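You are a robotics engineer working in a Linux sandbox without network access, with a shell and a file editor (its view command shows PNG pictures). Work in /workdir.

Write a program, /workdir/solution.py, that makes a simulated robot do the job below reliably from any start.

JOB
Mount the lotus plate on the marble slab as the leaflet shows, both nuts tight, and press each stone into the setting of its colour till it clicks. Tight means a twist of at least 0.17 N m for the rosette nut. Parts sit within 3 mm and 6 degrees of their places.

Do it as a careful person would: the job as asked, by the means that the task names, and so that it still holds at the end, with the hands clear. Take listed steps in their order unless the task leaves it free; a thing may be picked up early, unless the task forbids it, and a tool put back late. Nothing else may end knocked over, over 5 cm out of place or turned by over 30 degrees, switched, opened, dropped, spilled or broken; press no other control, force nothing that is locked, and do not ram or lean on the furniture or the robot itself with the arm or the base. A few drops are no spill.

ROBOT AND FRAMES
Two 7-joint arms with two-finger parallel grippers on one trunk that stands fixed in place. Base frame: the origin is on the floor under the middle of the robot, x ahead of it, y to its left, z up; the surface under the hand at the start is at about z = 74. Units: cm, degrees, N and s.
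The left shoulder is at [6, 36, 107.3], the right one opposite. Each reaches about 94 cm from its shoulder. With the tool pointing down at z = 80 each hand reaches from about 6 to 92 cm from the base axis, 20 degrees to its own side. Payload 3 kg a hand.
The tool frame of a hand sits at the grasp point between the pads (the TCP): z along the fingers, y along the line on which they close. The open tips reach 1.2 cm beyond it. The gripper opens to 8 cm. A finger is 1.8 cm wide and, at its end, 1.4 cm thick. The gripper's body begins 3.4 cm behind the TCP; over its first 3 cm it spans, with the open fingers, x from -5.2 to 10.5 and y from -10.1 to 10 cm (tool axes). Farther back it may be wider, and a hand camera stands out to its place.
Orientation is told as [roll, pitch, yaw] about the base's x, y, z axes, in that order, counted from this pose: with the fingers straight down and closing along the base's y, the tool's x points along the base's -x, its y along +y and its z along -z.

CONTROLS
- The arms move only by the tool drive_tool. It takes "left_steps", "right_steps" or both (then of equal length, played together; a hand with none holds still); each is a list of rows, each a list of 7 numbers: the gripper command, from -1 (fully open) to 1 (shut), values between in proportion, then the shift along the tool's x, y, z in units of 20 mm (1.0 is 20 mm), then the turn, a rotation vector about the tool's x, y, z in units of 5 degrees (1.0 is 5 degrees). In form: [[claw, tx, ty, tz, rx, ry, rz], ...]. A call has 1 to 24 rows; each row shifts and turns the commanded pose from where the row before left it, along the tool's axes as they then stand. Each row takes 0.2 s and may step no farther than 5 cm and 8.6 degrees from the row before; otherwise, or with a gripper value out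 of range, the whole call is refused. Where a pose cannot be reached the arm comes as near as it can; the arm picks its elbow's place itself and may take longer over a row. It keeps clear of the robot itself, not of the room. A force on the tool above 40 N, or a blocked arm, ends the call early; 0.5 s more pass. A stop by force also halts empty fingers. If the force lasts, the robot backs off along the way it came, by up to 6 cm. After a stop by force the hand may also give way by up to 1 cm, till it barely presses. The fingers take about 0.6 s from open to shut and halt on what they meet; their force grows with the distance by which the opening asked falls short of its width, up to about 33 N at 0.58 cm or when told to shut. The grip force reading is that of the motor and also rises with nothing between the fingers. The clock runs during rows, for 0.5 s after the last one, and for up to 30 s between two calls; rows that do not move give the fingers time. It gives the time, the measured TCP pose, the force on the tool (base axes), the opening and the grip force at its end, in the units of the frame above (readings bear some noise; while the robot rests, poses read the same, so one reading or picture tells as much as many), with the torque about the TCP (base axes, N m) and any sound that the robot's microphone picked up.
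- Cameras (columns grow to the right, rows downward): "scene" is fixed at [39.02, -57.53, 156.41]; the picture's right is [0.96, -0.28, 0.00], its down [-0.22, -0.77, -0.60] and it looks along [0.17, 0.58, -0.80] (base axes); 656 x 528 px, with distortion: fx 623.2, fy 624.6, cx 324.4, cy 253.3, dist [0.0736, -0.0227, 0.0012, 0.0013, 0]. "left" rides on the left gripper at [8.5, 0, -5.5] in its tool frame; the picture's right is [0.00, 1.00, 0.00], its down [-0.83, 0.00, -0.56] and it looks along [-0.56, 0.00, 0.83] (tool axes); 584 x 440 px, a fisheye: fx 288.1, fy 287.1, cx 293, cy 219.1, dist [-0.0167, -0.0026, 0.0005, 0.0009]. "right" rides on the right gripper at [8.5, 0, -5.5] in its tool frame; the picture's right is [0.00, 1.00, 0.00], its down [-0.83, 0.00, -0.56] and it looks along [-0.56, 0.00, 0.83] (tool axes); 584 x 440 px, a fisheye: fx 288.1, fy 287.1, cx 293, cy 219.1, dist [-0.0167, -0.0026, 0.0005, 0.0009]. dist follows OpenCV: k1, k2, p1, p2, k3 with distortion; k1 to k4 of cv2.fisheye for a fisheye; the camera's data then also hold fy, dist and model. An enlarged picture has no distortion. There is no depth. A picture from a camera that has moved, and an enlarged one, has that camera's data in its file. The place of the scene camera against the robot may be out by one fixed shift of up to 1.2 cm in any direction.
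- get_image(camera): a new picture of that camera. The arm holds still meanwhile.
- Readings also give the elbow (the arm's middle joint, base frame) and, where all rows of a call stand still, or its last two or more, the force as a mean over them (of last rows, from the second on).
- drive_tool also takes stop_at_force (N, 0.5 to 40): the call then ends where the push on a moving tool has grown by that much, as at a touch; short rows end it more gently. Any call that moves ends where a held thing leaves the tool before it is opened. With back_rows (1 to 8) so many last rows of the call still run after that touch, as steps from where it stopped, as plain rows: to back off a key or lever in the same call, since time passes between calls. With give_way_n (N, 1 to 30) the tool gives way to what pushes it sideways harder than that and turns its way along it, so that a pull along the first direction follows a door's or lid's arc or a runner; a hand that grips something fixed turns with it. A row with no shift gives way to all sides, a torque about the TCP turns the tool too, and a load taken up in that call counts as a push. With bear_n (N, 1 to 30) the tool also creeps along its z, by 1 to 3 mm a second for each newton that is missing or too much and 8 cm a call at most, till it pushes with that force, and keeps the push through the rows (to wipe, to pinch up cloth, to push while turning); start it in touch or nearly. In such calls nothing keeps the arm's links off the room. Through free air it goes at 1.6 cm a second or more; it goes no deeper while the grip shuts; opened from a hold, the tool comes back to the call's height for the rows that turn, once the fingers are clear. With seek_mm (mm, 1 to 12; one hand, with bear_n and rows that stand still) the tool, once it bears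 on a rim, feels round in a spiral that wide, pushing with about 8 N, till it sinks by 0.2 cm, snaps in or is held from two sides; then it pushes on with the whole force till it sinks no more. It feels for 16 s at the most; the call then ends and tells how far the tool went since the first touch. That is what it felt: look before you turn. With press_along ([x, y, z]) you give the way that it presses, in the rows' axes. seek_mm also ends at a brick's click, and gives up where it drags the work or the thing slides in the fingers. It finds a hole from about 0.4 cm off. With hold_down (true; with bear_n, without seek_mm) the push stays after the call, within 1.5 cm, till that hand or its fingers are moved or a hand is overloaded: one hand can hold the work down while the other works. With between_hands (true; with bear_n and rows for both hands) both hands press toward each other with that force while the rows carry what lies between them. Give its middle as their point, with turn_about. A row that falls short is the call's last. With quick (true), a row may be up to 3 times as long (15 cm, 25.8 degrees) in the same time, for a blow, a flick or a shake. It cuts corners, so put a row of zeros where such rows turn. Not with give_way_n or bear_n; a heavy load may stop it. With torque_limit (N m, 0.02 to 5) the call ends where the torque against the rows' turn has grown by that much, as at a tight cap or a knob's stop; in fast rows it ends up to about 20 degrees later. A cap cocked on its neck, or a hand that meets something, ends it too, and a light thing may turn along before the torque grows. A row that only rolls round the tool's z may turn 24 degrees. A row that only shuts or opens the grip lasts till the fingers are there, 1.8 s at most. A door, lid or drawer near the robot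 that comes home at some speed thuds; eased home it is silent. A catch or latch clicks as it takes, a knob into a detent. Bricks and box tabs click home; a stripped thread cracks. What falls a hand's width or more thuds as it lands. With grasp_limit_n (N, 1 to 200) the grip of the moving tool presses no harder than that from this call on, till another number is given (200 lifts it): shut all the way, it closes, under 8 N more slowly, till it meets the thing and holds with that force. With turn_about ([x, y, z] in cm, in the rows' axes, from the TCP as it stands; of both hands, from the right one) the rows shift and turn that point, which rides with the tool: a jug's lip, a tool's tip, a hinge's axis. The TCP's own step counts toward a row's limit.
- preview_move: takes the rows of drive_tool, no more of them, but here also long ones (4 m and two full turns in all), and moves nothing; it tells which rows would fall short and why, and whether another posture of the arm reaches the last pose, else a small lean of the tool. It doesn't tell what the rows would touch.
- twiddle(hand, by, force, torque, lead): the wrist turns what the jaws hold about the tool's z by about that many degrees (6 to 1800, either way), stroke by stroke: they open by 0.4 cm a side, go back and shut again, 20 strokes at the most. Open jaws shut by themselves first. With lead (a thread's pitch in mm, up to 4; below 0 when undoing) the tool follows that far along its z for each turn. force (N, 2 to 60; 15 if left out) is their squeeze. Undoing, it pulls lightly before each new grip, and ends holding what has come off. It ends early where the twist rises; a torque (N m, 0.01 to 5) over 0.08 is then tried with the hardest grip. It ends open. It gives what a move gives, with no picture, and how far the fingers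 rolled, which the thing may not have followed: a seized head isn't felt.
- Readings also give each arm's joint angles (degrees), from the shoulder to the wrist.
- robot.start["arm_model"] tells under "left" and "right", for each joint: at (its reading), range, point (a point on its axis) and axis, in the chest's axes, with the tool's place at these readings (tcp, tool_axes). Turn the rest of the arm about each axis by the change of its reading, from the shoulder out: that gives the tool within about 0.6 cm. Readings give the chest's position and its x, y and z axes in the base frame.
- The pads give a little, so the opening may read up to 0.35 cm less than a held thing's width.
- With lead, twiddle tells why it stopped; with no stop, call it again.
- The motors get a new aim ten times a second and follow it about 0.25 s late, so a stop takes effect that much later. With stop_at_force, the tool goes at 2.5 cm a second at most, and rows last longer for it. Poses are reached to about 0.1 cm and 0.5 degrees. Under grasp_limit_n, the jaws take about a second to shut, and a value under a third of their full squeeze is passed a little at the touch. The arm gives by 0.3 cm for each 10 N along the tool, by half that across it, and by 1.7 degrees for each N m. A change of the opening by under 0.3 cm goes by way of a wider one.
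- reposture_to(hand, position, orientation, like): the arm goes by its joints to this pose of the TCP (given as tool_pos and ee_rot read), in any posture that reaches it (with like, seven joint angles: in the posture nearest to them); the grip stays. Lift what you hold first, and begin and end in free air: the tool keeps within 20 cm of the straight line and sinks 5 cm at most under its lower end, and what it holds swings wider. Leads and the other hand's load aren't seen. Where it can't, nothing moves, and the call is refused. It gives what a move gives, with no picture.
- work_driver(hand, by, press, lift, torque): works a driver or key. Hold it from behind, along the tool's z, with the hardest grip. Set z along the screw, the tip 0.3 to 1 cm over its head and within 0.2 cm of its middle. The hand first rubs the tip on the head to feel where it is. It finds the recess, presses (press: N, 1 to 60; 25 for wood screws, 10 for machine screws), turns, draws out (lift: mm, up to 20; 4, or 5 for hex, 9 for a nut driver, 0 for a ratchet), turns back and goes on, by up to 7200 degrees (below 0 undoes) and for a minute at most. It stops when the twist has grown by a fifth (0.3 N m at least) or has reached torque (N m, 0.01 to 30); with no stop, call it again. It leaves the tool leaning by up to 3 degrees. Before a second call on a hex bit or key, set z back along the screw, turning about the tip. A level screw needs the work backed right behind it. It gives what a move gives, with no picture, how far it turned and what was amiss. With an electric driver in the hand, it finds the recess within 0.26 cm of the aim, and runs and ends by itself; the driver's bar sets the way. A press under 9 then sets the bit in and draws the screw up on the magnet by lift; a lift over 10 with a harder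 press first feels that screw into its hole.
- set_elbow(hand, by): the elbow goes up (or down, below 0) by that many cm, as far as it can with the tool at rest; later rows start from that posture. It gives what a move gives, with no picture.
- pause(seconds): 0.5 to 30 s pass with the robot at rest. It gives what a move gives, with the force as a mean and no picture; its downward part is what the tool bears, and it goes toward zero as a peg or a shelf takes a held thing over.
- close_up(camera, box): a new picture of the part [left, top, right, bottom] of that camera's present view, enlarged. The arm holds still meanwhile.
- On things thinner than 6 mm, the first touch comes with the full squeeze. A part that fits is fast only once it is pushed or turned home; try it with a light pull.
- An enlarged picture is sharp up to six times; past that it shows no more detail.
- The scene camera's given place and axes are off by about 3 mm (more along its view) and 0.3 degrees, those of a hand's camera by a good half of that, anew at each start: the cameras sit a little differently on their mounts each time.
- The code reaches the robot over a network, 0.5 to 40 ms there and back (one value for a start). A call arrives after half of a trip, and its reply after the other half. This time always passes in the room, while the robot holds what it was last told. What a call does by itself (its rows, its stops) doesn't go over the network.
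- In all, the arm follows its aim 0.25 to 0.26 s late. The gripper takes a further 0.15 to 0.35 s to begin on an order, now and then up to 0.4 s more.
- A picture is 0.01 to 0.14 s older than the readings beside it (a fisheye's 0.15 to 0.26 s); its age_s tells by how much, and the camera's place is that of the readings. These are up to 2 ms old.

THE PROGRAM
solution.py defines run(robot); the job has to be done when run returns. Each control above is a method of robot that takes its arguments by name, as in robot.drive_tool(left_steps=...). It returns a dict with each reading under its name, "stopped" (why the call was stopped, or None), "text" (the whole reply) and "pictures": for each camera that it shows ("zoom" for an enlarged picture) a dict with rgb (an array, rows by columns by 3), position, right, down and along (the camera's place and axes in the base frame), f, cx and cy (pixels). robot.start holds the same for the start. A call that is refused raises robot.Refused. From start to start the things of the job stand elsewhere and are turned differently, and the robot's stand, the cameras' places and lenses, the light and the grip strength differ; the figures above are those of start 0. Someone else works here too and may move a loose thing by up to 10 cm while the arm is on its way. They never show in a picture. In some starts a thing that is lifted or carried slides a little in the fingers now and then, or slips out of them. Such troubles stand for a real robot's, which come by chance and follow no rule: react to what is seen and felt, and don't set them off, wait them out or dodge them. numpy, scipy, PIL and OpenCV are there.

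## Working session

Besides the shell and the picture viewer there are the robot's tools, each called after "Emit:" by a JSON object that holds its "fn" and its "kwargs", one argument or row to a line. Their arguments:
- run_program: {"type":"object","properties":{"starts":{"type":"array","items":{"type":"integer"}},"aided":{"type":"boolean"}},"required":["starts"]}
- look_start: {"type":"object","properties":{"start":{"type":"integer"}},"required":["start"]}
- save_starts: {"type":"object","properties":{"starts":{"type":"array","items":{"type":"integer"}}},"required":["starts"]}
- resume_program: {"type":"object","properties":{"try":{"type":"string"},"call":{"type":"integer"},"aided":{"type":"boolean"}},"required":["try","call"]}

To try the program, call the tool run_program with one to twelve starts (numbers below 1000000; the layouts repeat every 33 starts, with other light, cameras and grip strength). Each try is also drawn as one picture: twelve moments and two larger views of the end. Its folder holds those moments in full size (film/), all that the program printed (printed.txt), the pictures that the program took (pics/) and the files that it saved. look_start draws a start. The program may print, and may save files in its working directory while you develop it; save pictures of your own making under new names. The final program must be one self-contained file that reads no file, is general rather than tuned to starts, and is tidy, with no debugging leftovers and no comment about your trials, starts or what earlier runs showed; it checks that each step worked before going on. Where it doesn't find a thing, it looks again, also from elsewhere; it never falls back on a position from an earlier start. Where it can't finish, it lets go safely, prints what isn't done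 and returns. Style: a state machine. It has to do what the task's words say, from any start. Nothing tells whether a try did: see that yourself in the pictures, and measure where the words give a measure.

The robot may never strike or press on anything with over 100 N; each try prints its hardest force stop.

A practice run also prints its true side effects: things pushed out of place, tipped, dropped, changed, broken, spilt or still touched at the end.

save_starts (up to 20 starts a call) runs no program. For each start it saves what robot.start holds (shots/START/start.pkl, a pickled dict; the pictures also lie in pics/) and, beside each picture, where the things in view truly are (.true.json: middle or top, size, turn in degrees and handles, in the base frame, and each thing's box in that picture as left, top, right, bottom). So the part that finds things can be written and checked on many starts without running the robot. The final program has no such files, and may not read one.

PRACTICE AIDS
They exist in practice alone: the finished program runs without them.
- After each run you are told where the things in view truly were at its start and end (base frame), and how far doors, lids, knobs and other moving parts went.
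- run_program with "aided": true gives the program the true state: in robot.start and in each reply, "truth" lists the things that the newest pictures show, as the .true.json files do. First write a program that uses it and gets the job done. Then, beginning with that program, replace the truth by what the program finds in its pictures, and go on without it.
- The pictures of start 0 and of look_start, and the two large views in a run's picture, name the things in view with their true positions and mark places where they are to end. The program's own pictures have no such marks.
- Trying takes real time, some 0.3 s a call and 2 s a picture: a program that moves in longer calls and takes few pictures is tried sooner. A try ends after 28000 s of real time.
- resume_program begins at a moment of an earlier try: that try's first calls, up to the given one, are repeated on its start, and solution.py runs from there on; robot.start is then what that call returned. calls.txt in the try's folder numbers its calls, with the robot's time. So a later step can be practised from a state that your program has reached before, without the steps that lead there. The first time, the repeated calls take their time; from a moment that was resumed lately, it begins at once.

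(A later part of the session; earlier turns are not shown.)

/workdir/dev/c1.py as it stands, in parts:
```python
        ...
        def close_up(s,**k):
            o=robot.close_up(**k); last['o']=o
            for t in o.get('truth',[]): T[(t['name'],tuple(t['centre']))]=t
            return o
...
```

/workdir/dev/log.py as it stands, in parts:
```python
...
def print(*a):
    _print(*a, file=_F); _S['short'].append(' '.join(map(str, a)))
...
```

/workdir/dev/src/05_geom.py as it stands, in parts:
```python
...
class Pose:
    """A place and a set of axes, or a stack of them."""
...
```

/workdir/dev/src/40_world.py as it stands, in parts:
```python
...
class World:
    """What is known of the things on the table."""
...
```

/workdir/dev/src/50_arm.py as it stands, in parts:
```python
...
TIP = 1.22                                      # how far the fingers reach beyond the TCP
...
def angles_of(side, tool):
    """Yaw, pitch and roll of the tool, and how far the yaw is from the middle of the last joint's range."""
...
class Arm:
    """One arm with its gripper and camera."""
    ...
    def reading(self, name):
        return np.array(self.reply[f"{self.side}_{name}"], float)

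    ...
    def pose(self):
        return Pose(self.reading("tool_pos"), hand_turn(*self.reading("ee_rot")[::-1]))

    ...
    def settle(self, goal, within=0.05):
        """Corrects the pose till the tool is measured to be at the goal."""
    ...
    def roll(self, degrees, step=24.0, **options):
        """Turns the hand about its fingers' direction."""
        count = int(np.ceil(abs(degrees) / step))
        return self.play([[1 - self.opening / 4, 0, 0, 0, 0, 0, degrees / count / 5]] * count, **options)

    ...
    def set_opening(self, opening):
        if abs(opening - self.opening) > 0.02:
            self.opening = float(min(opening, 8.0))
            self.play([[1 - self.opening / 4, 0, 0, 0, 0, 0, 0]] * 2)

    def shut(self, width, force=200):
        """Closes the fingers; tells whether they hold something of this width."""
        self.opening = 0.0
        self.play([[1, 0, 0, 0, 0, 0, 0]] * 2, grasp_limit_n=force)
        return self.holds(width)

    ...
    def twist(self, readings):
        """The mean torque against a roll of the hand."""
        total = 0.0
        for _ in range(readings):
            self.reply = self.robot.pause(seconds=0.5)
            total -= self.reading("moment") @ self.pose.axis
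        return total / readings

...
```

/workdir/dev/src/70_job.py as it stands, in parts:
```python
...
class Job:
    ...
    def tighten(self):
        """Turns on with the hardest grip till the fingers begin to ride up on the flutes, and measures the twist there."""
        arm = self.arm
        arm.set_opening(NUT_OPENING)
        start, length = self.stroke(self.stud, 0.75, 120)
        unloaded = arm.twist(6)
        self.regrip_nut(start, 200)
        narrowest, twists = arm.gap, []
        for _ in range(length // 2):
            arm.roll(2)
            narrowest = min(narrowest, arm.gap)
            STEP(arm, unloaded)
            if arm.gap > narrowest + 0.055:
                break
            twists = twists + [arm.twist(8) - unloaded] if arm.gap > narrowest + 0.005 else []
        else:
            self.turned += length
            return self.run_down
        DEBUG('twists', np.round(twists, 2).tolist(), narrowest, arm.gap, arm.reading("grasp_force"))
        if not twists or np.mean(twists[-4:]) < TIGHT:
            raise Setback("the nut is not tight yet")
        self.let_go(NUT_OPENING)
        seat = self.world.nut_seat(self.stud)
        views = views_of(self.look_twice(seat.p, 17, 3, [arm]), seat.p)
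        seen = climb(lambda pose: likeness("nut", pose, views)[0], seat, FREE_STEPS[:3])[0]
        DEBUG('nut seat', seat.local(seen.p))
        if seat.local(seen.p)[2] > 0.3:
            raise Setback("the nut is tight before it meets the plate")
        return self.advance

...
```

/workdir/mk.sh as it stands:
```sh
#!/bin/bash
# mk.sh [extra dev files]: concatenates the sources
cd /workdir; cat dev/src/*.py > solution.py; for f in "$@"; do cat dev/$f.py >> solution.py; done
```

Emit:
{"fn": "run_program", "kwargs": {
  "starts": [99,103,104,105,107,108,110,111,115,123,125,130],
  "aided": true
}}

```text
start 99: the program ran to its end; ended at 1300 s after 1090 calls; force stops 0; side effects: none; picture: runs/021_start99/film.png
truly, at the start (base frame, cm): marble slab middle [67.5, -0.8, 77.0], turned -16.0 degrees; lotus plate middle [70.5, 22.8, 76.0], turned 0.0 degrees; rosette nut middle [44.7, 7.6, 74.9], turned 53.0 degrees; rosette nut middle [46.7, -7.1, 74.9], turned -29.0 degrees; white stone middle [49.7, -21.1, 74.8], turned -170.0 degrees; purple stone middle [70.7, -25.5, 76.0], turned 105.0 degrees; orange stone middle [85.9, -10.9, 74.8], turned 82.0 degrees; teal stone middle [45.3, -1.5, 74.8], turned 47.0 degrees; pink stone middle [46.6, -25.6, 74.8], turned 2.0 degrees; green stone middle [48.2, -29.5, 74.8], turned -45.0 degrees; black stone middle [77.1, -21.5, 76.0], turned -8.0 degrees; red stone middle [62.8, -25.8, 76.5], turned 0.0 degrees; blue stone middle [46.5, -15.9, 74.8], turned 90.0 degrees; yellow stone middle [47.9, -9.9, 74.8], turned 59.0 degrees; grey work board middle [67.0, 0.0, 74.6], turned -90.0 degrees; blue work t-shirt middle [64.9, 44.1, 79.0]
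truly, at the end (base frame, cm): marble slab middle [67.4, -0.7, 77.0], turned -17.0 degrees; lotus plate middle [68.0, 1.0, 78.2], turned -17.0 degrees; rosette nut middle [59.0, 1.9, 78.7], turned -174.0 degrees; rosette nut middle [75.9, -3.3, 78.7], turned 167.0 degrees; white stone middle [66.2, -4.9, 78.7], turned -158.0 degrees; purple stone middle [69.6, -4.6, 78.7], turned 158.0 degrees; orange stone middle [63.6, -2.7, 78.7], turned 80.0 degrees; teal stone middle [69.7, 6.6, 78.7], turned 40.0 degrees; pink stone middle [65.4, 3.2, 78.7], turned -24.0 degrees; green stone middle [68.8, 3.5, 78.7], turned 7.0 degrees; black stone middle [63.3, 0.6, 78.7], turned 14.0 degrees; red stone middle [67.5, -0.7, 79.2], turned 1.0 degrees; blue stone middle [71.4, 1.4, 78.7], turned 19.0 degrees; yellow stone middle [71.7, -2.0, 78.7], turned 26.0 degrees; blue work t-shirt middle [64.9, 44.1, 79.0]; folded blue t-shirt middle [69.6, -48.6, 76.9], turned -89.0 degrees
cpu 109; tighten: the nut is not tight yet | tighten: the nut is not tight yet | set down yellow | set down orange | set down orange | set down blue | The plate is mounted, both nuts are tight and all stones are set. | VERDICT stones OK [[-8.8, 0.1, 1.3], [8.9, -0.1, 1.3]]

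start 103: the program ran to its end; ended at 1135 s after 961 calls; force stops 0; side effects: none; picture: runs/021_start103/film.png
truly, at the start (base frame, cm): marble slab middle [71.0, -5.0, 77.0], turned -90.0 degrees; lotus plate middle [75.5, 17.8, 76.0], turned 0.0 degrees; rosette nut middle [54.7, -6.8, 75.4], turned -127.0 degrees; rosette nut middle [56.4, -13.1, 76.1], turned -146.0 degrees; white stone middle [54.0, -19.1, 74.8], turned -46.0 degrees; purple stone middle [62.9, -20.1, 76.0], turned -11.0 degrees; orange stone middle [87.3, -15.4, 76.0], turned -92.0 degrees; teal stone middle [87.4, -21.1, 76.0], turned 41.0 degrees; pink stone middle [51.2, -25.6, 74.8], turned -92.0 degrees; green stone middle [73.0, -33.8, 76.0], turned -121.0 degrees; black stone middle [49.5, -9.5, 74.8], turned -121.0 degrees; red stone middle [84.2, 0.8, 76.5], turned 9.0 degrees; blue stone middle [79.4, -31.9, 76.0], turned -142.0 degrees; yellow stone middle [73.7, -22.6, 76.0], turned 41.0 degrees; folded blue t-shirt middle [74.5, -53.6, 76.9], turned -90.0 degrees; folded blue t-shirt middle [75.9, -53.4, 74.9], turned -91.0 degrees
truly, at the end (base frame, cm): marble slab middle [71.0, -5.1, 77.0], turned -90.0 degrees; lotus plate middle [72.8, -5.2, 78.2], turned -91.0 degrees; rosette nut middle [71.1, 3.7, 78.7], turned 87.0 degrees; rosette nut middle [71.0, -13.9, 78.7], turned 26.0 degrees; white stone middle [66.6, -5.2, 78.7], turned -48.0 degrees; purple stone middle [67.9, -8.3, 78.7], turned 71.0 degrees; orange stone middle [68.0, -2.1, 78.7], turned -82.0 degrees; teal stone middle [78.6, -5.3, 78.7], turned 40.0 degrees; pink stone middle [74.2, -2.1, 78.7], turned -115.0 degrees; green stone middle [75.4, -5.3, 78.7], turned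 -161.0 degrees; black stone middle [71.1, -0.8, 78.7], turned -103.0 degrees; red stone middle [71.0, -5.2, 79.2], turned 8.0 degrees; blue stone middle [74.1, -8.4, 78.7], turned 158.0 degrees; yellow stone middle [71.0, -9.6, 78.7], turned 39.0 degrees; blue work t-shirt middle [69.9, 39.0, 79.0]
cpu 92; set down nut | tighten: the nut is not tight yet | set down pink | The plate is mounted, both nuts are tight and all stones are set. | VERDICT stones OK [[-8.8, 0.1, 1.3], [8.8, 0.0, 1.3]]

start 104: the program ran to its end; ended at 1176 s after 1013 calls; force stops 0; side effects: none; picture: runs/021_start104/film.png
truly, at the start (base frame, cm): marble slab middle [71.0, 0.0, 77.0], turned -90.0 degrees; lotus plate middle [75.5, 22.8, 76.0], turned 0.0 degrees; rosette nut middle [52.4, -11.7, 74.9], turned 175.0 degrees; rosette nut middle [60.3, 28.0, 76.1], turned -100.0 degrees; white stone middle [53.3, -3.4, 74.8], turned -148.0 degrees; purple stone middle [57.5, -19.4, 76.0], turned -65.0 degrees; orange stone middle [57.4, -3.1, 76.0], turned 117.0 degrees; teal stone middle [59.5, -15.8, 76.0], turned 111.0 degrees; pink stone middle [80.1, -22.6, 76.0], turned 29.0 degrees; green stone middle [61.4, -24.4, 76.0], turned 135.0 degrees; black stone middle [82.6, -27.7, 76.0], turned 89.0 degrees; red stone middle [64.7, -15.6, 76.5], turned -68.0 degrees; blue stone middle [53.5, -23.4, 74.8], turned 82.0 degrees; yellow stone middle [84.4, -14.4, 76.0], turned -22.0 degrees; blue work t-shirt middle [69.9, 44.1, 79.0]; grey work board middle [72.0, 0.0, 74.6], turned -90.0 degrees
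truly, at the end (base frame, cm): marble slab middle [70.9, 0.0, 77.0], turned -90.0 degrees; lotus plate middle [72.6, -0.1, 78.2], turned -91.0 degrees; rosette nut middle [70.9, -8.8, 78.7], turned 114.0 degrees; rosette nut middle [71.0, 8.8, 78.7], turned -138.0 degrees; white stone middle [66.5, 0.0, 78.7], turned -149.0 degrees; purple stone middle [67.7, -3.1, 78.7], turned 13.0 degrees; orange stone middle [67.8, 3.1, 78.7], turned 76.0 degrees; teal stone middle [78.5, -0.2, 78.7], turned 29.0 degrees; pink stone middle [74.1, 3.0, 78.7], turned 39.0 degrees; green stone middle [75.3, -0.1, 78.7], turned 115.0 degrees; black stone middle [71.0, 4.4, 78.7], turned 108.0 degrees; red stone middle [70.9, 0.0, 79.2], turned -69.0 degrees; blue stone middle [73.9, -3.2, 78.7], turned -39.0 degrees; yellow stone middle [70.8, -4.4, 78.7], turned 17.0 degrees; blue work t-shirt middle [69.9, 44.1, 79.0]
cpu 100; set down nut | set down nut | tighten: the nut is not tight yet | The plate is mounted, both nuts are tight and all stones are set. | VERDICT stones OK [[8.8, 0.0, 1.3], [-8.8, 0.1, 1.3]]

start 105: the program ran to its end; ended at 1743 s after 1497 calls; force stops 0; side effects: none; picture: runs/021_start105/film.png
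truly, at the start (base frame, cm): marble slab middle [67.5, -3.8, 77.0], turned -7.0 degrees; lotus plate middle [75.5, 17.8, 76.0], turned 0.0 degrees; rosette nut middle [61.9, 24.8, 76.1], turned 65.0 degrees; rosette nut middle [54.7, 19.5, 74.9], turned 106.0 degrees; white stone middle [78.9, -32.8, 76.0], turned 27.0 degrees; purple stone middle [59.3, -29.2, 76.0], turned 14.0 degrees; orange stone middle [52.0, -25.7, 74.8], turned -175.0 degrees; teal stone middle [56.9, -18.3, 76.0], turned 116.0 degrees; pink stone middle [89.8, -15.8, 74.9], turned 77.0 degrees; green stone middle [66.1, -22.6, 76.0], turned -118.0 degrees; black stone middle [54.5, -24.5, 74.8], turned -91.0 degrees; red stone middle [82.2, -24.1, 76.5], turned -127.0 degrees; blue stone middle [72.0, -23.6, 76.0], turned -125.0 degrees; yellow stone middle [84.6, -0.6, 76.0], turned -82.0 degrees; blue work t-shirt middle [69.9, 39.1, 79.0]; grey work board middle [72.0, -5.0, 74.6], turned -90.0 degrees
truly, at the end (base frame, cm): marble slab middle [67.4, -3.7, 77.0], turned -7.0 degrees; lotus plate middle [67.6, -1.9, 78.2], turned -8.0 degrees; rosette nut middle [76.1, -4.8, 78.7], turned 173.0 degrees; rosette nut middle [58.7, -2.6, 78.7], turned -86.0 degrees; white stone middle [66.8, -8.0, 78.7], turned 34.0 degrees; purple stone middle [70.1, -7.2, 78.7], turned -83.0 degrees; orange stone middle [63.9, -6.3, 78.7], turned 156.0 degrees; teal stone middle [68.4, 3.9, 78.7], turned 127.0 degrees; pink stone middle [64.8, -0.1, 78.7], turned 56.0 degrees; green stone middle [68.0, 0.7, 78.7], turned -157.0 degrees; black stone middle [63.0, -3.0, 78.7], turned -162.0 degrees; red stone middle [67.4, -3.7, 79.2], turned -120.0 degrees; blue stone middle [70.9, -1.0, 78.7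], turned -62.0 degrees; yellow stone middle [71.8, -4.3, 78.7], turned -90.0 degrees; blue work t-shirt middle [69.9, 39.1, 79.0]
cpu 136; set down nut | tighten: the nut is not tight yet | tighten: the nut is not tight yet | start_nut: the hand has no room to turn the nut | start_nut: the hand has no room to turn the nut | set down nut | tighten: the nut is not tight yet | tighten: the nut is not tight yet | tighten: the nut is not tight yet | tighten: the nut is not tight yet | tighten: the nut is not tight yet | tighten: the nut is not tight yet | tighten: the nut is not tight yet | pick: it is no longer where it was | set down black | set down pink | set down pink | set down pink | Not done: nut | VERDICT stones OK [[8.8, -0.1, 1.3], [-8.8, 0.1, 1.3]]

start 107: the program ran to its end; ended at 1204 s after 1182 calls; force stops 0; side effects: none; picture: runs/021_start107/film.png
truly, at the start (base frame, cm): marble slab middle [76.0, 0.0, 77.0], turned -90.0 degrees; lotus plate middle [80.5, 22.8, 76.0], turned 0.0 degrees; rosette nut middle [65.1, 17.4, 76.1], turned -9.0 degrees; rosette nut middle [57.5, -10.6, 74.9], turned -77.0 degrees; white stone middle [92.6, -21.1, 76.0], turned -161.0 degrees; purple stone middle [73.6, -18.8, 76.0], turned 171.0 degrees; orange stone middle [61.2, -19.2, 76.0], turned -76.0 degrees; teal stone middle [57.9, -19.9, 74.8], turned 31.0 degrees; pink stone middle [91.3, -11.3, 76.0], turned -71.0 degrees; green stone middle [88.2, -26.2, 76.0], turned -17.0 degrees; black stone middle [66.7, -22.9, 76.0], turned -166.0 degrees; red stone middle [67.7, -14.9, 76.5], turned 171.0 degrees; blue stone middle [59.0, -15.7, 74.8], turned 110.0 degrees; yellow stone middle [63.4, 2.6, 76.0], turned -128.0 degrees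; folded blue t-shirt middle [79.5, -48.6, 76.9], turned -90.0 degrees; folded blue t-shirt middle [80.9, -48.4, 74.9], turned -91.0 degrees
truly, at the end (base frame, cm): marble slab middle [76.1, 0.1, 77.0], turned -90.0 degrees; lotus plate middle [77.9, 0.1, 78.2], turned -90.0 degrees; rosette nut middle [76.1, 8.9, 78.7], turned 158.0 degrees; rosette nut middle [76.0, -8.7, 78.7], turned 176.0 degrees; white stone middle [71.8, 0.2, 78.7], turned -155.0 degrees; purple stone middle [73.0, -2.9, 78.7], turned -151.0 degrees; orange stone middle [73.1, 3.3, 78.7], turned 143.0 degrees; teal stone middle [83.8, 0.1, 78.7], turned 21.0 degrees; green stone middle [80.6, 0.1, 78.7], turned 2.0 degrees; black stone middle [66.8, -22.8, 76.0], turned -166.0 degrees; red stone middle [76.2, 0.1, 79.2], turned 111.0 degrees; blue stone middle [79.3, -3.0, 78.7], turned -2.0 degrees; yellow stone middle [76.1, -4.3, 78.7], turned -109.0 degrees
cpu 170; set down nut | set down nut | locate_part: there is no free view of the place | locate_part: there is no free view of the place | locate_part: there is no free view of the place | locate_part: there is no free view of the place | locate_part: there is no free view of the place | locate_part: there is no free view of the place | locate_part: there is no free view of the place | locate_part: there is no free view of the place | locate_part: there is no free view of the place | pick: it is no longer where it was | set down white | set_down: the right hand was stopped on its way: stopped in row 1 (rig | pick: no way was found to grip it | pick: no way was found to grip it | pick: no way was found to grip it | pick: no way was found to grip it | pick: no way was found to grip it | pick: no way was found to grip it | pick: no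 way was found to grip it | pick: no way was found to grip it | Not done: black, pink | VERDICT [('black', [27.31, -9.28, -2.7]), ('pink', [11.29, 16.1, -3.9])] [[-8.8, -0.0, 1.3], [8.8, -0.1, 1.3]]

start 108: the program ran to its end; ended at 1942 s after 1758 calls; force stops 0; side effects: none; picture: runs/021_start108/film.png
truly, at the start (base frame, cm): marble slab middle [70.3, -6.3, 77.0], turned -13.0 degrees; lotus plate middle [70.5, 17.8, 76.0], turned 0.0 degrees; rosette nut middle [56.5, 23.3, 76.1], turned 68.0 degrees; rosette nut middle [45.8, 8.4, 74.9], turned -41.0 degrees; white stone middle [65.8, -22.1, 76.0], turned 166.0 degrees; purple stone middle [77.1, -24.4, 76.0], turned 85.0 degrees; orange stone middle [46.8, -14.7, 74.8], turned 2.0 degrees; teal stone middle [49.2, 4.2, 74.8], turned 20.0 degrees; pink stone middle [76.3, -32.2, 76.0], turned -68.0 degrees; green stone middle [46.3, -19.2, 74.8], turned -65.0 degrees; black stone middle [48.6, -3.6, 74.8], turned 112.0 degrees; red stone middle [65.9, -27.2, 76.5], turned 67.0 degrees; blue stone middle [55.2, -27.7, 76.0], turned 168.0 degrees; yellow stone middle [45.9, -17.6, 74.8], turned -178.0 degrees; blue work t-shirt middle [64.9, 39.1, 79.0]; grey work board middle [67.0, -5.0, 74.6], turned -90.0 degrees
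truly, at the end (base frame, cm): marble slab middle [70.4, -6.2, 77.0], turned -14.0 degrees; lotus plate middle [70.9, -4.4, 78.2], turned -14.0 degrees; rosette nut middle [78.9, -8.3, 78.7], turned -137.0 degrees; rosette nut middle [61.8, -4.1, 78.7], turned 125.0 degrees; white stone middle [69.5, -10.4, 78.7], turned -167.0 degrees; purple stone middle [72.8, -9.9, 78.7], turned -9.0 degrees; orange stone middle [66.7, -8.4, 78.7], turned 88.0 degrees; teal stone middle [72.4, 1.2, 78.7], turned 55.0 degrees; pink stone middle [68.3, -2.4, 78.7], turned -112.0 degrees; green stone middle [71.6, -1.9, 78.7], turned -57.0 degrees; black stone middle [66.2, -5.1, 78.7], turned 108.0 degrees; red stone middle [70.5, -6.1, 79.2], turned 63.0 degrees; blue stone middle [74.3, -3.9, 78.7], turned -106.0 degrees; yellow stone middle [74.8, -7.2, 78.7], turned -163.0 degrees; blue work t-shirt middle [64.9, 39.1, 79.0]
cpu 99; tighten: the nut is not tight yet | tighten: the nut is not tight yet | tighten: the nut is not tight yet | tighten: the nut is not tight yet | tighten: the nut is not tight yet | tighten: the nut is not tight yet | tighten: the nut is not tight yet | tighten: the nut is not tight yet | tighten: the nut is not tight yet | tighten: the nut is not tight yet | tighten: the nut is not tight yet | tighten: the nut is not tight yet | tighten: the nut is not tight yet | tighten: the nut is not tight yet | tighten: the nut is not tight yet | tighten: the nut is not tight yet | tighten: the nut is not tight yet | tighten: the nut is not tight yet | set down green | Not done: nut, nut | VERDICT stones OK [[8.8, -0.1, 1.3], [-8.9, 0.1, 1.3]]

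start 110: the program ran to its end; ended at 1376 s after 1312 calls; force stops 0; side effects: none; picture: runs/021_start110/film.png
truly, at the start (base frame, cm): marble slab middle [71.0, 0.0, 77.0], turned -90.0 degrees; lotus plate middle [75.5, 22.8, 76.0], turned 0.0 degrees; rosette nut middle [51.8, 27.3, 74.9], turned -126.0 degrees; rosette nut middle [57.4, 8.1, 76.1], turned -99.0 degrees; white stone middle [85.0, -28.6, 76.0], turned 158.0 degrees; purple stone middle [54.6, -25.1, 74.8], turned 34.0 degrees; orange stone middle [71.8, -24.2, 76.0], turned -170.0 degrees; teal stone middle [52.0, -7.7, 74.8], turned -40.0 degrees; pink stone middle [77.6, -16.0, 76.0], turned 81.0 degrees; green stone middle [52.7, -17.5, 74.8], turned -44.0 degrees; black stone middle [52.5, -6.0, 74.8], turned -150.0 degrees; red stone middle [62.0, -17.6, 76.5], turned 28.0 degrees; blue stone middle [71.1, -16.8, 76.0], turned 147.0 degrees; yellow stone middle [56.4, -2.6, 76.0], turned 11.0 degrees; grey work board middle [72.0, 0.0, 74.6], turned -90.0 degrees; blue work t-shirt middle [69.9, 44.1, 79.0]
truly, at the end (base frame, cm): marble slab middle [71.0, 0.1, 77.0], turned -90.0 degrees; lotus plate middle [72.8, 0.1, 78.2], turned -91.0 degrees; rosette nut middle [71.1, 8.9, 78.7], turned -149.0 degrees; rosette nut middle [71.0, -8.7, 78.7], turned 58.0 degrees; white stone middle [66.7, 0.1, 78.7], turned 157.0 degrees; purple stone middle [67.9, -3.0, 78.7], turned -7.0 degrees; orange stone middle [68.0, 3.2, 78.7], turned -161.0 degrees; teal stone middle [78.7, 0.0, 78.7], turned -72.0 degrees; pink stone middle [74.2, 3.2, 78.7], turned 49.0 degrees; green stone middle [75.5, 0.0, 78.7], turned -145.0 degrees; black stone middle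 [46.2, 0.3, 74.8], turned 150.0 degrees; red stone middle [71.1, 0.1, 79.2], turned 34.0 degrees; blue stone middle [74.2, -3.1, 78.7], turned -134.0 degrees; yellow stone middle [71.0, -4.3, 78.7], turned -9.0 degrees; blue work t-shirt middle [69.9, 44.1, 79.0]
cpu 185; pick: it is no longer where it was | pick: it slipped as it was lifted | set down teal | locate_part: there is no free view of the place | locate_part: there is no free view of the place | locate_part: there is no free view of the place | locate_part: there is no free view of the place | locate_part: there is no free view of the place | locate_part: there is no free view of the place | locate_part: there is no free view of the place | locate_part: there is no free view of the place | locate_part: there is no free view of the place | Not done: black | VERDICT [('black', [4.23, -24.8, -3.9])] [[-8.8, 0.1, 1.3], [8.8, 0.0, 1.3]]

start 111: the program ran to its end; ended at 1141 s after 961 calls; force stops 0; side effects: none; picture: runs/021_start111/film.png
truly, at the start (base frame, cm): marble slab middle [66.0, 0.0, 77.0], turned -90.0 degrees; lotus plate middle [70.5, 22.8, 76.0], turned 0.0 degrees; rosette nut middle [52.8, 7.3, 76.1], turned -42.0 degrees; rosette nut middle [47.0, 5.7, 74.9], turned 109.0 degrees; white stone middle [82.0, -3.3, 76.0], turned 15.0 degrees; purple stone middle [78.3, -8.1, 76.0], turned 22.0 degrees; orange stone middle [55.3, -19.9, 76.0], turned -133.0 degrees; teal stone middle [74.9, -21.4, 76.0], turned -138.0 degrees; pink stone middle [81.4, 0.1, 76.0], turned -56.0 degrees; green stone middle [80.0, -14.4, 76.0], turned 153.0 degrees; black stone middle [77.0, -27.3, 76.0], turned 20.0 degrees; red stone middle [47.8, -7.0, 75.4], turned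 92.0 degrees; blue stone middle [64.4, -15.1, 76.0], turned 96.0 degrees; yellow stone middle [81.3, -24.0, 76.0], turned 97.0 degrees; folded blue t-shirt middle [69.6, -48.6, 76.9], turned -89.0 degrees; folded blue t-shirt middle [70.9, -48.3, 74.9], turned -91.0 degrees
truly, at the end (base frame, cm): marble slab middle [66.0, 0.0, 77.0], turned -90.0 degrees; lotus plate middle [67.7, -0.1, 78.2], turned -91.0 degrees; rosette nut middle [66.0, -8.8, 78.7], turned 11.0 degrees; rosette nut middle [66.0, 8.8, 78.7], turned -85.0 degrees; white stone middle [61.6, 0.0, 78.7], turned 14.0 degrees; purple stone middle [62.8, -3.1, 78.7], turned -17.0 degrees; orange stone middle [62.9, 3.1, 78.7], turned -93.0 degrees; teal stone middle [73.6, -0.2, 78.7], turned 121.0 degrees; pink stone middle [69.1, 3.0, 78.7], turned -86.0 degrees; green stone middle [70.4, -0.1, 78.7], turned 162.0 degrees; black stone middle [66.0, 4.3, 78.7], turned 19.0 degrees; red stone middle [66.0, -0.1, 79.2], turned 92.0 degrees; blue stone middle [69.0, -3.2, 78.7], turned -175.0 degrees; yellow stone middle [65.9, -4.5, 78.7], turned 119.0 degrees; blue work t-shirt middle [64.9, 44.1, 79.0]; folded blue t-shirt middle [69.6, -48.6, 76.9], turned -89.0 degrees
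cpu 110; tighten: the nut is not tight yet | tighten: the nut is not tight yet | tighten: the nut is not tight yet | press_stone: the right hand was stopped on its way: stopped in row 9 ( | The plate is mounted, both nuts are tight and all stones are set. | VERDICT stones OK [[8.8, 0.0, 1.3], [-8.8, -0.0, 1.3]]

start 115: the program ran to its end; ended at 1070 s after 887 calls; force stops 0; side effects: none; picture: runs/021_start115/film.png
truly, at the start (base frame, cm): marble slab middle [49.6, 2.0, 76.9], turned 1.0 degrees; lotus plate middle [70.5, 22.8, 76.0], turned 0.0 degrees; rosette nut middle [75.5, 3.5, 76.1], turned 109.0 degrees; rosette nut middle [69.7, -12.1, 76.1], turned 75.0 degrees; white stone middle [81.3, 8.8, 76.0], turned -42.0 degrees; purple stone middle [47.8, -11.8, 74.8], turned 3.0 degrees; orange stone middle [49.1, -28.6, 74.8], turned 159.0 degrees; teal stone middle [53.4, -24.7, 76.0], turned -96.0 degrees; pink stone middle [84.0, -6.8, 74.8], turned -32.0 degrees; green stone middle [55.3, -20.7, 76.0], turned -18.0 degrees; black stone middle [53.6, -14.2, 76.0], turned 80.0 degrees; red stone middle [80.0, -11.1, 76.5], turned -77.0 degrees; blue stone middle [74.3, -11.6, 76.0], turned 110.0 degrees; yellow stone middle [69.4, 12.2, 76.0], turned -122.0 degrees; grey work board middle [67.0, 0.0, 74.6], turned -90.0 degrees; folded blue t-shirt middle [69.6, -48.6, 76.9], turned -89.0 degrees
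truly, at the end (base frame, cm): marble slab middle [49.4, 2.0, 76.9], turned 1.0 degrees; lotus plate middle [49.3, 3.8, 78.0], turned 0.0 degrees; rosette nut middle [40.5, 1.9, 77.7], turned 156.0 degrees; rosette nut middle [58.0, 2.1, 79.3], turned -86.0 degrees; white stone middle [49.3, -2.3, 78.5], turned -52.0 degrees; purple stone middle [52.4, -1.0, 78.8], turned 83.0 degrees; orange stone middle [46.2, -1.1, 78.2], turned 142.0 degrees; teal stone middle [49.2, 9.7, 78.5], turned -76.0 degrees; pink stone middle [46.1, 5.2, 78.2], turned 8.0 degrees; green stone middle [49.2, 6.5, 78.5], turned 32.0 degrees; black stone middle [44.9, 2.0, 78.1], turned 80.0 degrees; red stone middle [49.2, 2.1, 79.0], turned -76.0 degrees; blue stone middle [52.3, 5.2, 78.8], turned 140.0 degrees; yellow stone middle [53.6, 2.1, 78.9], turned -102.0 degrees; blue work t-shirt middle [64.9, 44.1, 79.0]; folded blue t-shirt middle [69.6, -48.6, 76.9], turned -89.0 degrees
cpu 84; tighten: the nut is not tight yet | The plate is mounted, both nuts are tight and all stones are set. | VERDICT stones OK [[-8.8, 0.1, 1.2], [8.8, -0.1, 1.2]]

start 123: the program ran to its end; ended at 1268 s after 1064 calls; force stops 0; side effects: none; picture: runs/021_start123/film.png
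truly, at the start (base frame, cm): marble slab middle [66.0, 0.0, 77.0], turned -90.0 degrees; lotus plate middle [70.5, 22.8, 76.0], turned 0.0 degrees; rosette nut middle [52.6, 10.7, 76.1], turned -89.0 degrees; rosette nut middle [47.0, 17.8, 74.9], turned 35.0 degrees; white stone middle [53.6, 2.7, 76.0], turned -79.0 degrees; purple stone middle [70.3, -27.5, 76.0], turned -50.0 degrees; orange stone middle [87.5, -24.7, 74.8], turned -103.0 degrees; teal stone middle [52.1, -24.8, 76.0], turned 126.0 degrees; pink stone middle [58.4, -22.2, 76.0], turned -61.0 degrees; green stone middle [71.7, -22.2, 76.0], turned 48.0 degrees; black stone middle [53.3, -4.8, 76.0], turned -5.0 degrees; red stone middle [49.6, -20.6, 75.4], turned 28.0 degrees; blue stone middle [46.1, -9.7, 74.8], turned -151.0 degrees; yellow stone middle [82.7, -10.5, 76.0], turned -171.0 degrees; grey work board middle [67.0, 0.0, 74.6], turned -90.0 degrees; blue work t-shirt middle [64.9, 44.1, 79.0]
truly, at the end (base frame, cm): marble slab middle [66.0, 0.1, 77.0], turned -90.0 degrees; lotus plate middle [67.7, 0.0, 78.2], turned -91.0 degrees; rosette nut middle [65.9, -8.7, 78.7], turned -17.0 degrees; rosette nut middle [66.0, 8.9, 78.7], turned 133.0 degrees; white stone middle [61.6, 0.1, 78.7], turned -80.0 degrees; purple stone middle [62.8, -3.0, 78.7], turned -72.0 degrees; orange stone middle [62.9, 3.2, 78.7], turned -122.0 degrees; teal stone middle [73.6, -0.1, 78.7], turned 125.0 degrees; pink stone middle [69.1, 3.1, 78.7], turned 18.0 degrees; green stone middle [70.4, -0.1, 78.7], turned 27.0 degrees; black stone middle [66.1, 4.4, 78.7], turned 34.0 degrees; red stone middle [66.0, 0.0, 79.2], turned 27.0 degrees; blue stone middle [69.0, -3.2, 78.7], turned 119.0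 degrees; yellow stone middle [65.9, -4.4, 78.7], turned -132.0 degrees; blue work t-shirt middle [64.9, 44.1, 79.0]; folded blue t-shirt middle [69.6, -48.6, 76.9], turned -89.0 degrees
cpu 164; tighten: the nut is not tight yet | tighten: the nut is not tight yet | pick: no way was found to grip it | pick: no way was found to grip it | pick: no way was found to grip it | pick: no way was found to grip it | set down orange | The plate is mounted, both nuts are tight and all stones are set. | VERDICT stones OK [[8.8, -0.1, 1.3], [-8.8, 0.0, 1.3]]

start 125: the program ran to its end; ended at 1747 s after 1545 calls; force stops 0; side effects: none; picture: runs/021_start125/film.png
truly, at the start (base frame, cm): marble slab middle [68.1, -11.3, 77.0], turned 168.0 degrees; lotus plate middle [70.5, 12.8, 76.0], turned 0.0 degrees; rosette nut middle [55.4, 13.1, 76.1], turned -9.0 degrees; rosette nut middle [51.2, -9.0, 76.1], turned -125.0 degrees; white stone middle [64.0, -28.4, 76.0], turned 74.0 degrees; purple stone middle [48.5, -35.5, 74.8], turned 31.0 degrees; orange stone middle [50.1, -19.3, 74.8], turned -162.0 degrees; teal stone middle [47.9, -22.9, 74.8], turned -127.0 degrees; pink stone middle [46.2, -9.5, 74.8], turned 178.0 degrees; green stone middle [74.0, -32.8, 76.0], turned 134.0 degrees; black stone middle [54.4, -28.1, 76.0], turned -82.0 degrees; red stone middle [76.5, -38.5, 76.5], turned 84.0 degrees; blue stone middle [46.3, -16.9, 74.8], turned -102.0 degrees; yellow stone middle [80.7, -27.1, 76.0], turned 106.0 degrees; blue work t-shirt middle [64.9, 34.1, 79.0]; folded blue t-shirt middle [69.6, -58.6, 76.9], turned -89.0 degrees
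truly, at the end (base frame, cm): marble slab middle [68.0, -11.2, 77.0], turned 167.0 degrees; lotus plate middle [67.7, -12.9, 78.2], turned 168.0 degrees; rosette nut middle [76.6, -13.1, 78.7], turned 62.0 degrees; rosette nut middle [59.5, -9.3, 78.7], turned 65.0 degrees; white stone middle [69.0, -6.9, 78.7], turned 73.0 degrees; purple stone middle [65.7, -7.5, 78.7], turned 79.0 degrees; orange stone middle [71.8, -8.8, 78.7], turned 145.0 degrees; teal stone middle [66.5, -18.6, 78.7], turned -119.0 degrees; pink stone middle [70.5, -14.9, 78.7], turned 166.0 degrees; green stone middle [67.2, -15.5, 78.7], turned 122.0 degrees; black stone middle [72.4, -12.1, 78.7], turned -94.0 degrees; red stone middle [68.1, -11.2, 79.2], turned 81.0 degrees; blue stone middle [64.4, -13.6, 78.7], turned 176.0 degrees; yellow stone middle [63.8, -10.2, 78.7], turned 104.0 degrees; blue work t-shirt middle [64.9, 34.1, 79.0]
cpu 97; pick: it is no longer where it was | tighten: the nut is not tight yet | tighten: the nut is not tight yet | tighten: the nut is not tight yet | tighten: the nut is not tight yet | tighten: the nut is not tight yet | tighten: the nut is not tight yet | tighten: the nut is not tight yet | tighten: the nut is not tight yet | tighten: the nut is not tight yet | tighten: the nut is not tight yet | tighten: the nut is not tight yet | tighten: the nut is not tight yet | tighten: the nut is not tight yet | tighten: the nut is not tight yet | tighten: the nut is not tight yet | tighten: the nut is not tight yet | tighten: the nut is not tight yet | Not done: nut, nut | VERDICT stones OK [[-8.8, 0.1, 1.3], [8.7, -0.1, 1.3]]

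start 130: the program ran to its end; ended at 1222 s after 1004 calls; force stops 0; side effects: none; picture: runs/021_start130/film.png
truly, at the start (base frame, cm): marble slab middle [71.0, -5.0, 77.0], turned -90.0 degrees; lotus plate middle [75.5, 17.8, 76.0], turned 0.0 degrees; rosette nut middle [51.3, -12.0, 74.9], turned 105.0 degrees; rosette nut middle [56.3, 16.9, 76.1], turned 15.0 degrees; white stone middle [77.4, -20.8, 76.0], turned 85.0 degrees; purple stone middle [87.0, -29.6, 76.0], turned -66.0 degrees; orange stone middle [71.5, -26.8, 76.0], turned 68.0 degrees; teal stone middle [89.5, -22.1, 74.8], turned -83.0 degrees; pink stone middle [85.4, -26.3, 76.0], turned -3.0 degrees; green stone middle [56.2, -30.8, 76.0], turned 159.0 degrees; black stone middle [86.9, -1.4, 76.0], turned 80.0 degrees; red stone middle [65.1, -21.4, 76.5], turned 77.0 degrees; blue stone middle [58.9, -19.2, 76.0], turned -165.0 degrees; yellow stone middle [86.1, -10.4, 76.0], turned 73.0 degrees; blue work t-shirt middle [69.9, 39.1, 79.0]; grey work board middle [72.0, -5.0, 74.6], turned -90.0 degrees
truly, at the end (base frame, cm): marble slab middle [71.0, -5.0, 77.0], turned -90.0 degrees; lotus plate middle [72.8, -5.1, 78.2], turned -90.0 degrees; rosette nut middle [71.0, -13.8, 78.7], turned -135.0 degrees; rosette nut middle [71.0, 3.8, 78.7], turned 175.0 degrees; white stone middle [66.6, -5.1, 78.7], turned 95.0 degrees; purple stone middle [67.9, -8.2, 78.7], turned -97.0 degrees; orange stone middle [67.9, -2.0, 78.7], turned -2.0 degrees; teal stone middle [78.6, -5.1, 78.7], turned -60.0 degrees; pink stone middle [74.2, -2.0, 78.7], turned -43.0 degrees; green stone middle [75.4, -5.1, 78.6], turned 148.0 degrees; black stone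 middle [71.0, -0.7, 78.7], turned 38.0 degrees; red stone middle [71.0, -5.1, 79.2], turned 76.0 degrees; blue stone middle [74.1, -8.2, 78.7], turned 106.0 degrees; yellow stone middle [71.0, -9.5, 78.7], turned 103.0 degrees; blue work t-shirt middle [69.9, 39.1, 79.0]
cpu 126; set down teal | set down teal | pick: the fingers met something on their way down | set down black | The plate is mounted, both nuts are tight and all stones are set. | VERDICT stones OK [[8.8, 0.0, 1.3], [-8.8, -0.0, 1.3]]
```

```bash
cd /workdir; for s in 99 103 104 105 107 108 110 111 115 123 125 130; do echo "== $s"; grep -E "twists" runs/021_start$s/log.txt | cut -c11-100 | head -8; done
```

```text
== 99
 [0.21, 0.2, 0.27, 0.21, 0.16, 0.18] 2.39 2.48 36.3
 [0.14, 0.18, 0.18, 0.26, 0.19, 0.13, 0.16, 0.23, 0.14] 2.43 2.49 35.8
 [0.14, 0.12, 0.15] 2.42 2.51 35.9
 [0.2, 0.25, 0.16, 0.17, 0.14] 2.42 2.51 35.9
== 103
 [0.22, 0.25, 0.24, 0.26, 0.22, 0.16, 0.17, 0.23, 0.12, 0.08] 2.41 2.51 37.2
 [0.21, 0.19, 0.17, 0.18, 0.23, 0.16] 2.42 2.49 36.8
 [0.17, 0.18, 0.28, 0.16] 2.41 2.48 37.0
== 104
 [-0.04, 0.1, 0.05, 0.08, 0.14, 0.1, 0.21, 0.2, 0.23, 0.24, 0.26, 0.28, 0.33, 0.24, 0.15] 
 [] 2.39 2.46 44.8
 [0.2, 0.29, 0.26, 0.23] 2.4 2.46 45.1
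== 105
 [0.14, 0.07, 0.11, 0.08] 2.44 2.5 24.9
 [0.13, 0.11] 2.42 2.49 25.0
 [0.17, 0.18] 2.41 2.49 25.1
 [0.09, 0.1, 0.11, 0.09, 0.09] 2.43 2.52 25.6
 [0.13, 0.12, 0.11] 2.42 2.48 25.1
 [0.19, 0.14, 0.1, 0.11, 0.04] 2.45 2.51 24.6
 [0.13] 2.42 2.48 25.3
 [0.2, 0.16, 0.14] 2.42 2.48 25.1
== 107
 [0.21, 0.18, 0.2, 0.27, 0.16] 2.42 2.48 38.6
 [0.16, 0.22, 0.25, 0.25, 0.16, 0.19] 2.41 2.47 39.4
== 108
 [0.15, 0.13, 0.13] 2.41 2.48 21.1
 [0.11, 0.08] 2.42 2.49 20.9
 [0.12] 2.44 2.5 21.2
 [0.14, 0.12] 2.44 2.5 21.2
 [0.09, 0.08] 2.45 2.52 20.8
 [0.08, 0.14, 0.09, 0.14] 2.42 2.51 20.9
 [0.1, 0.14, 0.09, 0.09, 0.04] 2.44 2.51 21.1
 [0.05, 0.14, 0.16, 0.12, 0.09] 2.43 2.49 20.8
== 110
 [0.22] 2.39 2.45 37.4
 [0.17, 0.29, 0.17, 0.19, 0.15] 2.42 2.5 37.8
== 111
 [0.26, 0.21] 2.39 2.46 28.8
 [] 2.4 2.46 29.4
 [0.16, 0.23, 0.0] 2.42 2.51 28.9
 [0.08, 0.1, 0.19, 0.18, 0.06] 2.41 2.48 28.6
 [0.17, 0.18] 2.4 2.46 28.7
== 115
 [0.19, 0.22, 0.21, 0.23, 0.21, 0.16, 0.17] 2.4 2.46 37.4
 [0.17, 0.11, 0.15, 0.16, 0.15, 0.15, 0.14] 2.39 2.49 37.0
 [0.22, 0.17] 2.43 2.49 36.9
== 123
 [0.14, 0.17, 0.12] 2.42 2.48 36.9
 [0.22, 0.18] 2.39 2.49 36.8
 [0.15, 0.24, 0.26, 0.17, 0.19, 0.09, 0.13, 0.05, 0.08] 2.41 2.47 37.2
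 [0.18, 0.25, 0.27, 0.18, 0.11] 2.42 2.48 36.9
== 125
 [] 2.41 2.47 23.0
 [0.15, 0.18] 2.44 2.52 22.8
 [0.16, 0.11, 0.1, 0.1, 0.1] 2.42 2.5 22.7
 [0.13, 0.12, 0.1] 2.43 2.5 23.6
 [0.12, 0.1, 0.15] 2.42 2.48 22.6
 [0.1] 2.44 2.5 22.8
 [0.12, 0.18, 0.13, 0.06, 0.08] 2.43 2.49 22.7
 [0.2, 0.1] 2.43 2.5 22.7
== 130
 [0.16, 0.26, 0.27, 0.33, 0.07] 2.41 2.47 38.2
 [0.15, 0.21, 0.19, 0.22, 0.23] 2.37 2.43 37.9
```

```bash
cd /workdir; grep -E -v "pic " runs/021_start108/log.txt | awk '/start_nut/{c++} c==1' | awk '/step/{printf "%s/%s/%s ", $2,$3,$4; next}{print}' | cut -c1-900 | head -32
```

```text
    plan ('nut', [45.8, 8.41, 74.9], 0) start_nut left 2.0 [-180.    0.    0.] [0.   0.   0.86] 1.0 [('rosette nut', [45.8, 8.4, 74.9], 0)]
> pick ['nut'] l t=158 cpu=36
```

```bash
cd /workdir; for s in 108 104; do grep -E "^> (start_nut|run_down|tighten)|slab|nut touch|nut seek" runs/021_start$s/log.txt | head -7; done; t=$(grep -m1 "^> tighten" runs/021_start108/log.txt | sed 's/.*t=\([0-9]*\).*/\1/'); awk -v t=$t '$2>t-4 && $2<t+6' runs/021_start108/calls.txt | tr '\n' ';'; echo;  t=$(grep -m1 "^> tighten" runs/021_start104/log.txt | sed 's/.*t=\([0-9]*\).*/\1/'); awk -v t=$t '$2>t-4 && $2<t+6' runs/021_start104/calls.txt | tr '\n' ';'; echo; grep -h -E "nut touch|nut seek" runs/021*/log.txt | cut -c1-110
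```

```text
> measure_slab ['plate'] r t=32 cpu=26
    slab [70.37 -6.22 77.4 ] -13.28 0.0 [array([ 0.04, -0.05,  0.27, -0.1 ,  0.19,  0.1 ]), array([-0.05, -0.09,  0.07, -0.12,  0.01, -0.01])]
> start_nut ['nut'] l t=172 cpu=36
    nut touch [0.04 0.   0.5 ] [-3.   0.9 -0.1] 216
> run_down ['nut'] l t=189 cpu=36
> tighten ['nut'] l t=277 cpu=37
> run_down ['nut'] l t=341 cpu=37
> measure_slab ['plate'] r t=33 cpu=25
    slab [70.98  0.03 77.4 ] -90.03 0.0 [array([ 0.11,  0.11, -0.49, -0.22,  0.06, -0.01]), array([ 0.09, -0.18,  0.05,  0.03,  0.02,  0.1 ])]
> start_nut ['nut'] l t=183 cpu=35
    nut touch [ 0.03 -0.02  0.44] [-0.5 -0.4  0.4] 216
> run_down ['nut'] l t=200 cpu=35
> tighten ['nut'] l t=284 cpu=35
> start_nut ['nut'] r t=545 cpu=53
194 274.1 s drive_tool;195 276.6 s drive_tool;196 278.3 s drive_tool;197 279.3 s pause;198 280.3 s pause;199 281.4 s pause;200 282.4 s pause;
196 281.1 s drive_tool;197 283.7 s drive_tool;198 285.0 s drive_tool;199 286.1 s pause;200 287.1 s pause;201 288.1 s pause;202 289.1 s pause;
    nut touch [0.03 0.07 0.52] [-0.2  0.   0.5] 216
    nut touch [-0.06 -0.03  0.14] [-0.2  0.5  0.6] 216
    nut seek [-0.09  0.02  0.49] [ 0.4 -0.6  0.2] stopped in row 3 (right hand): it sank and bears again, or i
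    nut touch [ 0.03 -0.02  0.44] [-0.5 -0.4  0.4] 216
    nut touch [0.04 0.05 0.52] [-0.2 -0.7 -0.8] 216
    nut touch [-0.08  0.    0.48] [ 0.2 -0.7  0.9] 216
    nut touch [0.16 0.06 0.52] [0.9 1.4 1. ] 216
    nut touch [ 0.06 -0.04  0.12] [-1.   0.2 -0.5] 216
    nut seek [0.07 0.09 0.52] [ 0.3 -0.3  0.5] stopped in row 3 (left hand): it sank and bears again, or is he
    nut touch [ 0.02 -0.03  0.2 ] [ 0.  -0.9  0.3] 216
    nut seek [-0.12  0.18  0.5 ] [1.2 1.1 0. ] stopped in row 3 (right hand): it sank and bears again, or is h
    nut touch [0.04 0.   0.5 ] [-3.   0.9 -0.1] 216
    nut touch [0.08 0.02 0.09] [-0.4  0.  -0.1] 216
    nut seek [-0.03  0.13  0.55] [ 0.3  0.9 -0.2] stopped in row 3 (right hand): it sank and bears again, or i
    nut touch [0.05 0.01 0.2 ] [-0.4 -0.3 -0.7] 216
    nut seek [0.23 0.06 0.55] [0.4 0.5 0.7] stopped in row 3 (left hand): it sank and bears again, or is held 
    nut touch [-0.03 -0.03  0.53] [0.  1.  0.1] 216
    nut touch [0.   0.03 0.5 ] [-1.6  0.9  1.5] 216
    nut touch [ 0.06 -0.02  0.17] [-0.4  0.3 -0.5] 216
    nut seek [0.04 0.01 0.49] [ 0.2 -0.4  0. ] stopped in row 3 (left hand): it sank and bears again, or is he
    nut touch [ 0.1  -0.03  0.53] [-0.1 -0.2  0.9] 216
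    nut touch [-0.05  0.11  0.25] [-0.2 -0.2  0.5] 216
    nut seek [-0.19  0.15  0.64] [ 0.1 -0.1  1.4] stopped in row 3 (right hand): it sank and bears again, or i
    nut touch [0.03 0.01 0.38] [ 0.5 -0.6 -0.2] 216
    nut touch [0.13 0.05 0.51] [-2.7 -1.7  0.6] 216
    nut touch [0.08 0.   0.44] [ 0.9  0.  -2.4] 216
    nut touch [0.06 0.05 0.5 ] [ 0.9 -1.2 -0.2] 216
    nut touch [0.04 0.02 0.5 ] [-0.2 -0.1  0.1] 216
    nut touch [0.04 0.01 0.53] [ 0.6 -0.2 -0.2] 216
    nut touch [ 0.04 -0.01  0.21] [ 0.  -0.9 -0.8] 216
    nut seek [ 0.08 -0.03  0.51] [-0.4 -1.1  0. ] stopped in row 3 (left hand): it sank and bears again, or is
    nut touch [0.05 0.07 0.48] [-0.7 -0.8  1.1] 216
```

```bash
cd /workdir; cat > dev/exp_nut.py <<'E'

np.set_printoptions(suppress=True, linewidth=200)
def run(robot):
    w=World(); a=Arm(robot,'left',w); a.opening=3.3
    def nut():
        r=robot.close_up(camera='left',box=[240,260,340,360])
        return [(t['centre'],t['yaw']) for t in r['truth'] if 'nut' in t['name'] and t['centre'][2]>78][0]
    c,y=nut(); st=dict(y=y,tot=0)
    def moved():
        y=nut()[1]; d=(st['y']-y+30)%360-30; st['y']=y; st['tot']+=d; return d
    def ready(force):
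        a.set_opening(3.3); a.roll(angles_of('left',a.pose)[1]-90 or .01)
        a.settle(Pose([*nut()[0][:2],77.4+0.8+TIP],a.pose.R)); a.shut(2.45,force)
    for i in range(10):
        ready(5); a.roll(90,6); d=moved(); print('light',d,a.reading('grasp_force'))
        if d<20: break
    st['tot']=0
    def rep(n): moved(); print(n,st['tot'],a.gap,a.reading('grasp_force'),a.reply['stopped'],a.reply.get('heard'))
    ready(10); a.roll(60,3); rep('10N')
    ready(200); rep('shut'); o=[]
    for i in range(22):
        a.roll(2); t=a.twist(5); moved(); o.append(f"{st['tot']:.0f}/{t:.2f}/{a.gap}")
    print(*o)
    for step in (2,6,12,24):
        for k in range(2):
            ready(200); a.roll(72,step); rep(f'step {step}')
    a.set_opening(3.3); a.roll(angles_of('left',a.pose)[1]-60 or .01)
    a.reply=robot.twiddle(hand='left',by=90,force=60,torque=0.4,lead=1.0); rep('twiddle'); print(a.reply['text'][-200:].replace('\n',';'))
E
./mk.sh exp_nut
```

```text
(no output)
```

Emit:
{"fn": "resume_program", "kwargs": {
  "try": "runs/021_start108",
  "call": 196,
  "aided": true
}}

```text
start 108: the program ran to its end; ended at 524 s after 262 calls; force stops 0; side effects: plaque plate is still touched; picture: runs/022_start108/film.png
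truly, at the start (base frame, cm): marble slab middle [70.3, -6.3, 77.0], turned -13.0 degrees; lotus plate middle [70.5, 17.8, 76.0], turned 0.0 degrees; rosette nut middle [56.5, 23.3, 76.1], turned 68.0 degrees; rosette nut middle [45.8, 8.4, 74.9], turned -41.0 degrees; white stone middle [65.8, -22.1, 76.0], turned 166.0 degrees; purple stone middle [77.1, -24.4, 76.0], turned 85.0 degrees; orange stone middle [46.8, -14.7, 74.8], turned 2.0 degrees; teal stone middle [49.2, 4.2, 74.8], turned 20.0 degrees; pink stone middle [76.3, -32.2, 76.0], turned -68.0 degrees; green stone middle [46.3, -19.2, 74.8], turned -65.0 degrees; black stone middle [48.6, -3.6, 74.8], turned 112.0 degrees; red stone middle [65.9, -27.2, 76.5], turned 67.0 degrees; blue stone middle [55.2, -27.7, 76.0], turned 168.0 degrees; yellow stone middle [45.9, -17.6, 74.8], turned -178.0 degrees; blue work t-shirt middle [64.9, 39.1, 79.0]; grey work board middle [67.0, -5.0, 74.6], turned -90.0 degrees
truly, at the end (base frame, cm): marble slab middle [70.3, -6.3, 77.0], turned -14.0 degrees; lotus plate middle [70.9, -4.5, 78.2], turned -14.0 degrees; rosette nut middle [56.5, 23.3, 76.1], turned 68.0 degrees; rosette nut middle [61.8, -4.2, 78.7], turned 132.0 degrees; white stone middle [65.8, -22.1, 76.0], turned 166.0 degrees; purple stone middle [77.1, -24.4, 76.0], turned 85.0 degrees; orange stone middle [46.8, -14.7, 74.8], turned 2.0 degrees; teal stone middle [49.2, 4.2, 74.8], turned 20.0 degrees; pink stone middle [76.3, -32.2, 76.0], turned -68.0 degrees; green stone middle [46.3, -19.2, 74.8], turned -65.0 degrees; black stone middle [48.6, -3.6, 74.8], turned 112.0 degrees; red stone middle [65.9, -27.2, 76.5], turned 67.0 degrees; blue stone middle [55.2, -27.7, 76.0],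 turned 168.0 degrees; yellow stone middle [45.9, -17.6, 74.8], turned -178.0 degrees; grey work board middle [67.0, -5.0, 74.6], turned -90.0 degrees; plaque leaflet middle [96.6, -7.2, 87.3], turned -90.0 degrees
light 1.0 5.2
10N 0.0 2.47 8.2 None None
shut 0.0 2.49 21.0 None None
2/0.06/2.49 4/0.03/2.49 5/0.07/2.49 5/0.04/2.49 5/0.07/2.5 5/0.05/2.51 5/0.05/2.51 5/0.03/2.51 5/0.02/2.52 5/0.04/2.51 5/-0.08/2.51 5/-0.03/2.5 5/-0.08/2.46 4/-0.09/2.47 4/-0.02/2.46 5/0.06/2.46 6/0.05/2.46 8/0.07/2.46 9/0.09/2.46 10/0.18/2.44 10/0.21/2.43 11/0.06/2.49
step 2 12.0 2.44 21.1 None None
step 2 12.0 2.44 20.7 None None
step 6 13.0 2.45 20.6 None None
step 6 13.0 2.45 20.9 None None
step 12 13.0 2.46 20.8 None None
step 12 13.0 2.46 21.2 None None
step 24 13.0 2.46 20.6 None None
step 24 13.0 2.49 21.0 None None
twiddle 13.0 3.86 0.1 None None
15.0, 160.6, -11.9, 64.5, -6.9];right_elbow: [-10.8, -37.69, 135.34];chest position: [0.0, 0.01, 107.29];chest axes: [[1.0, 0.0, 0.0], [0.0, 1.0, 0.0], [0.0, 0.0, 1.0]];fingers rolled: 90.0;strokes: 2
```

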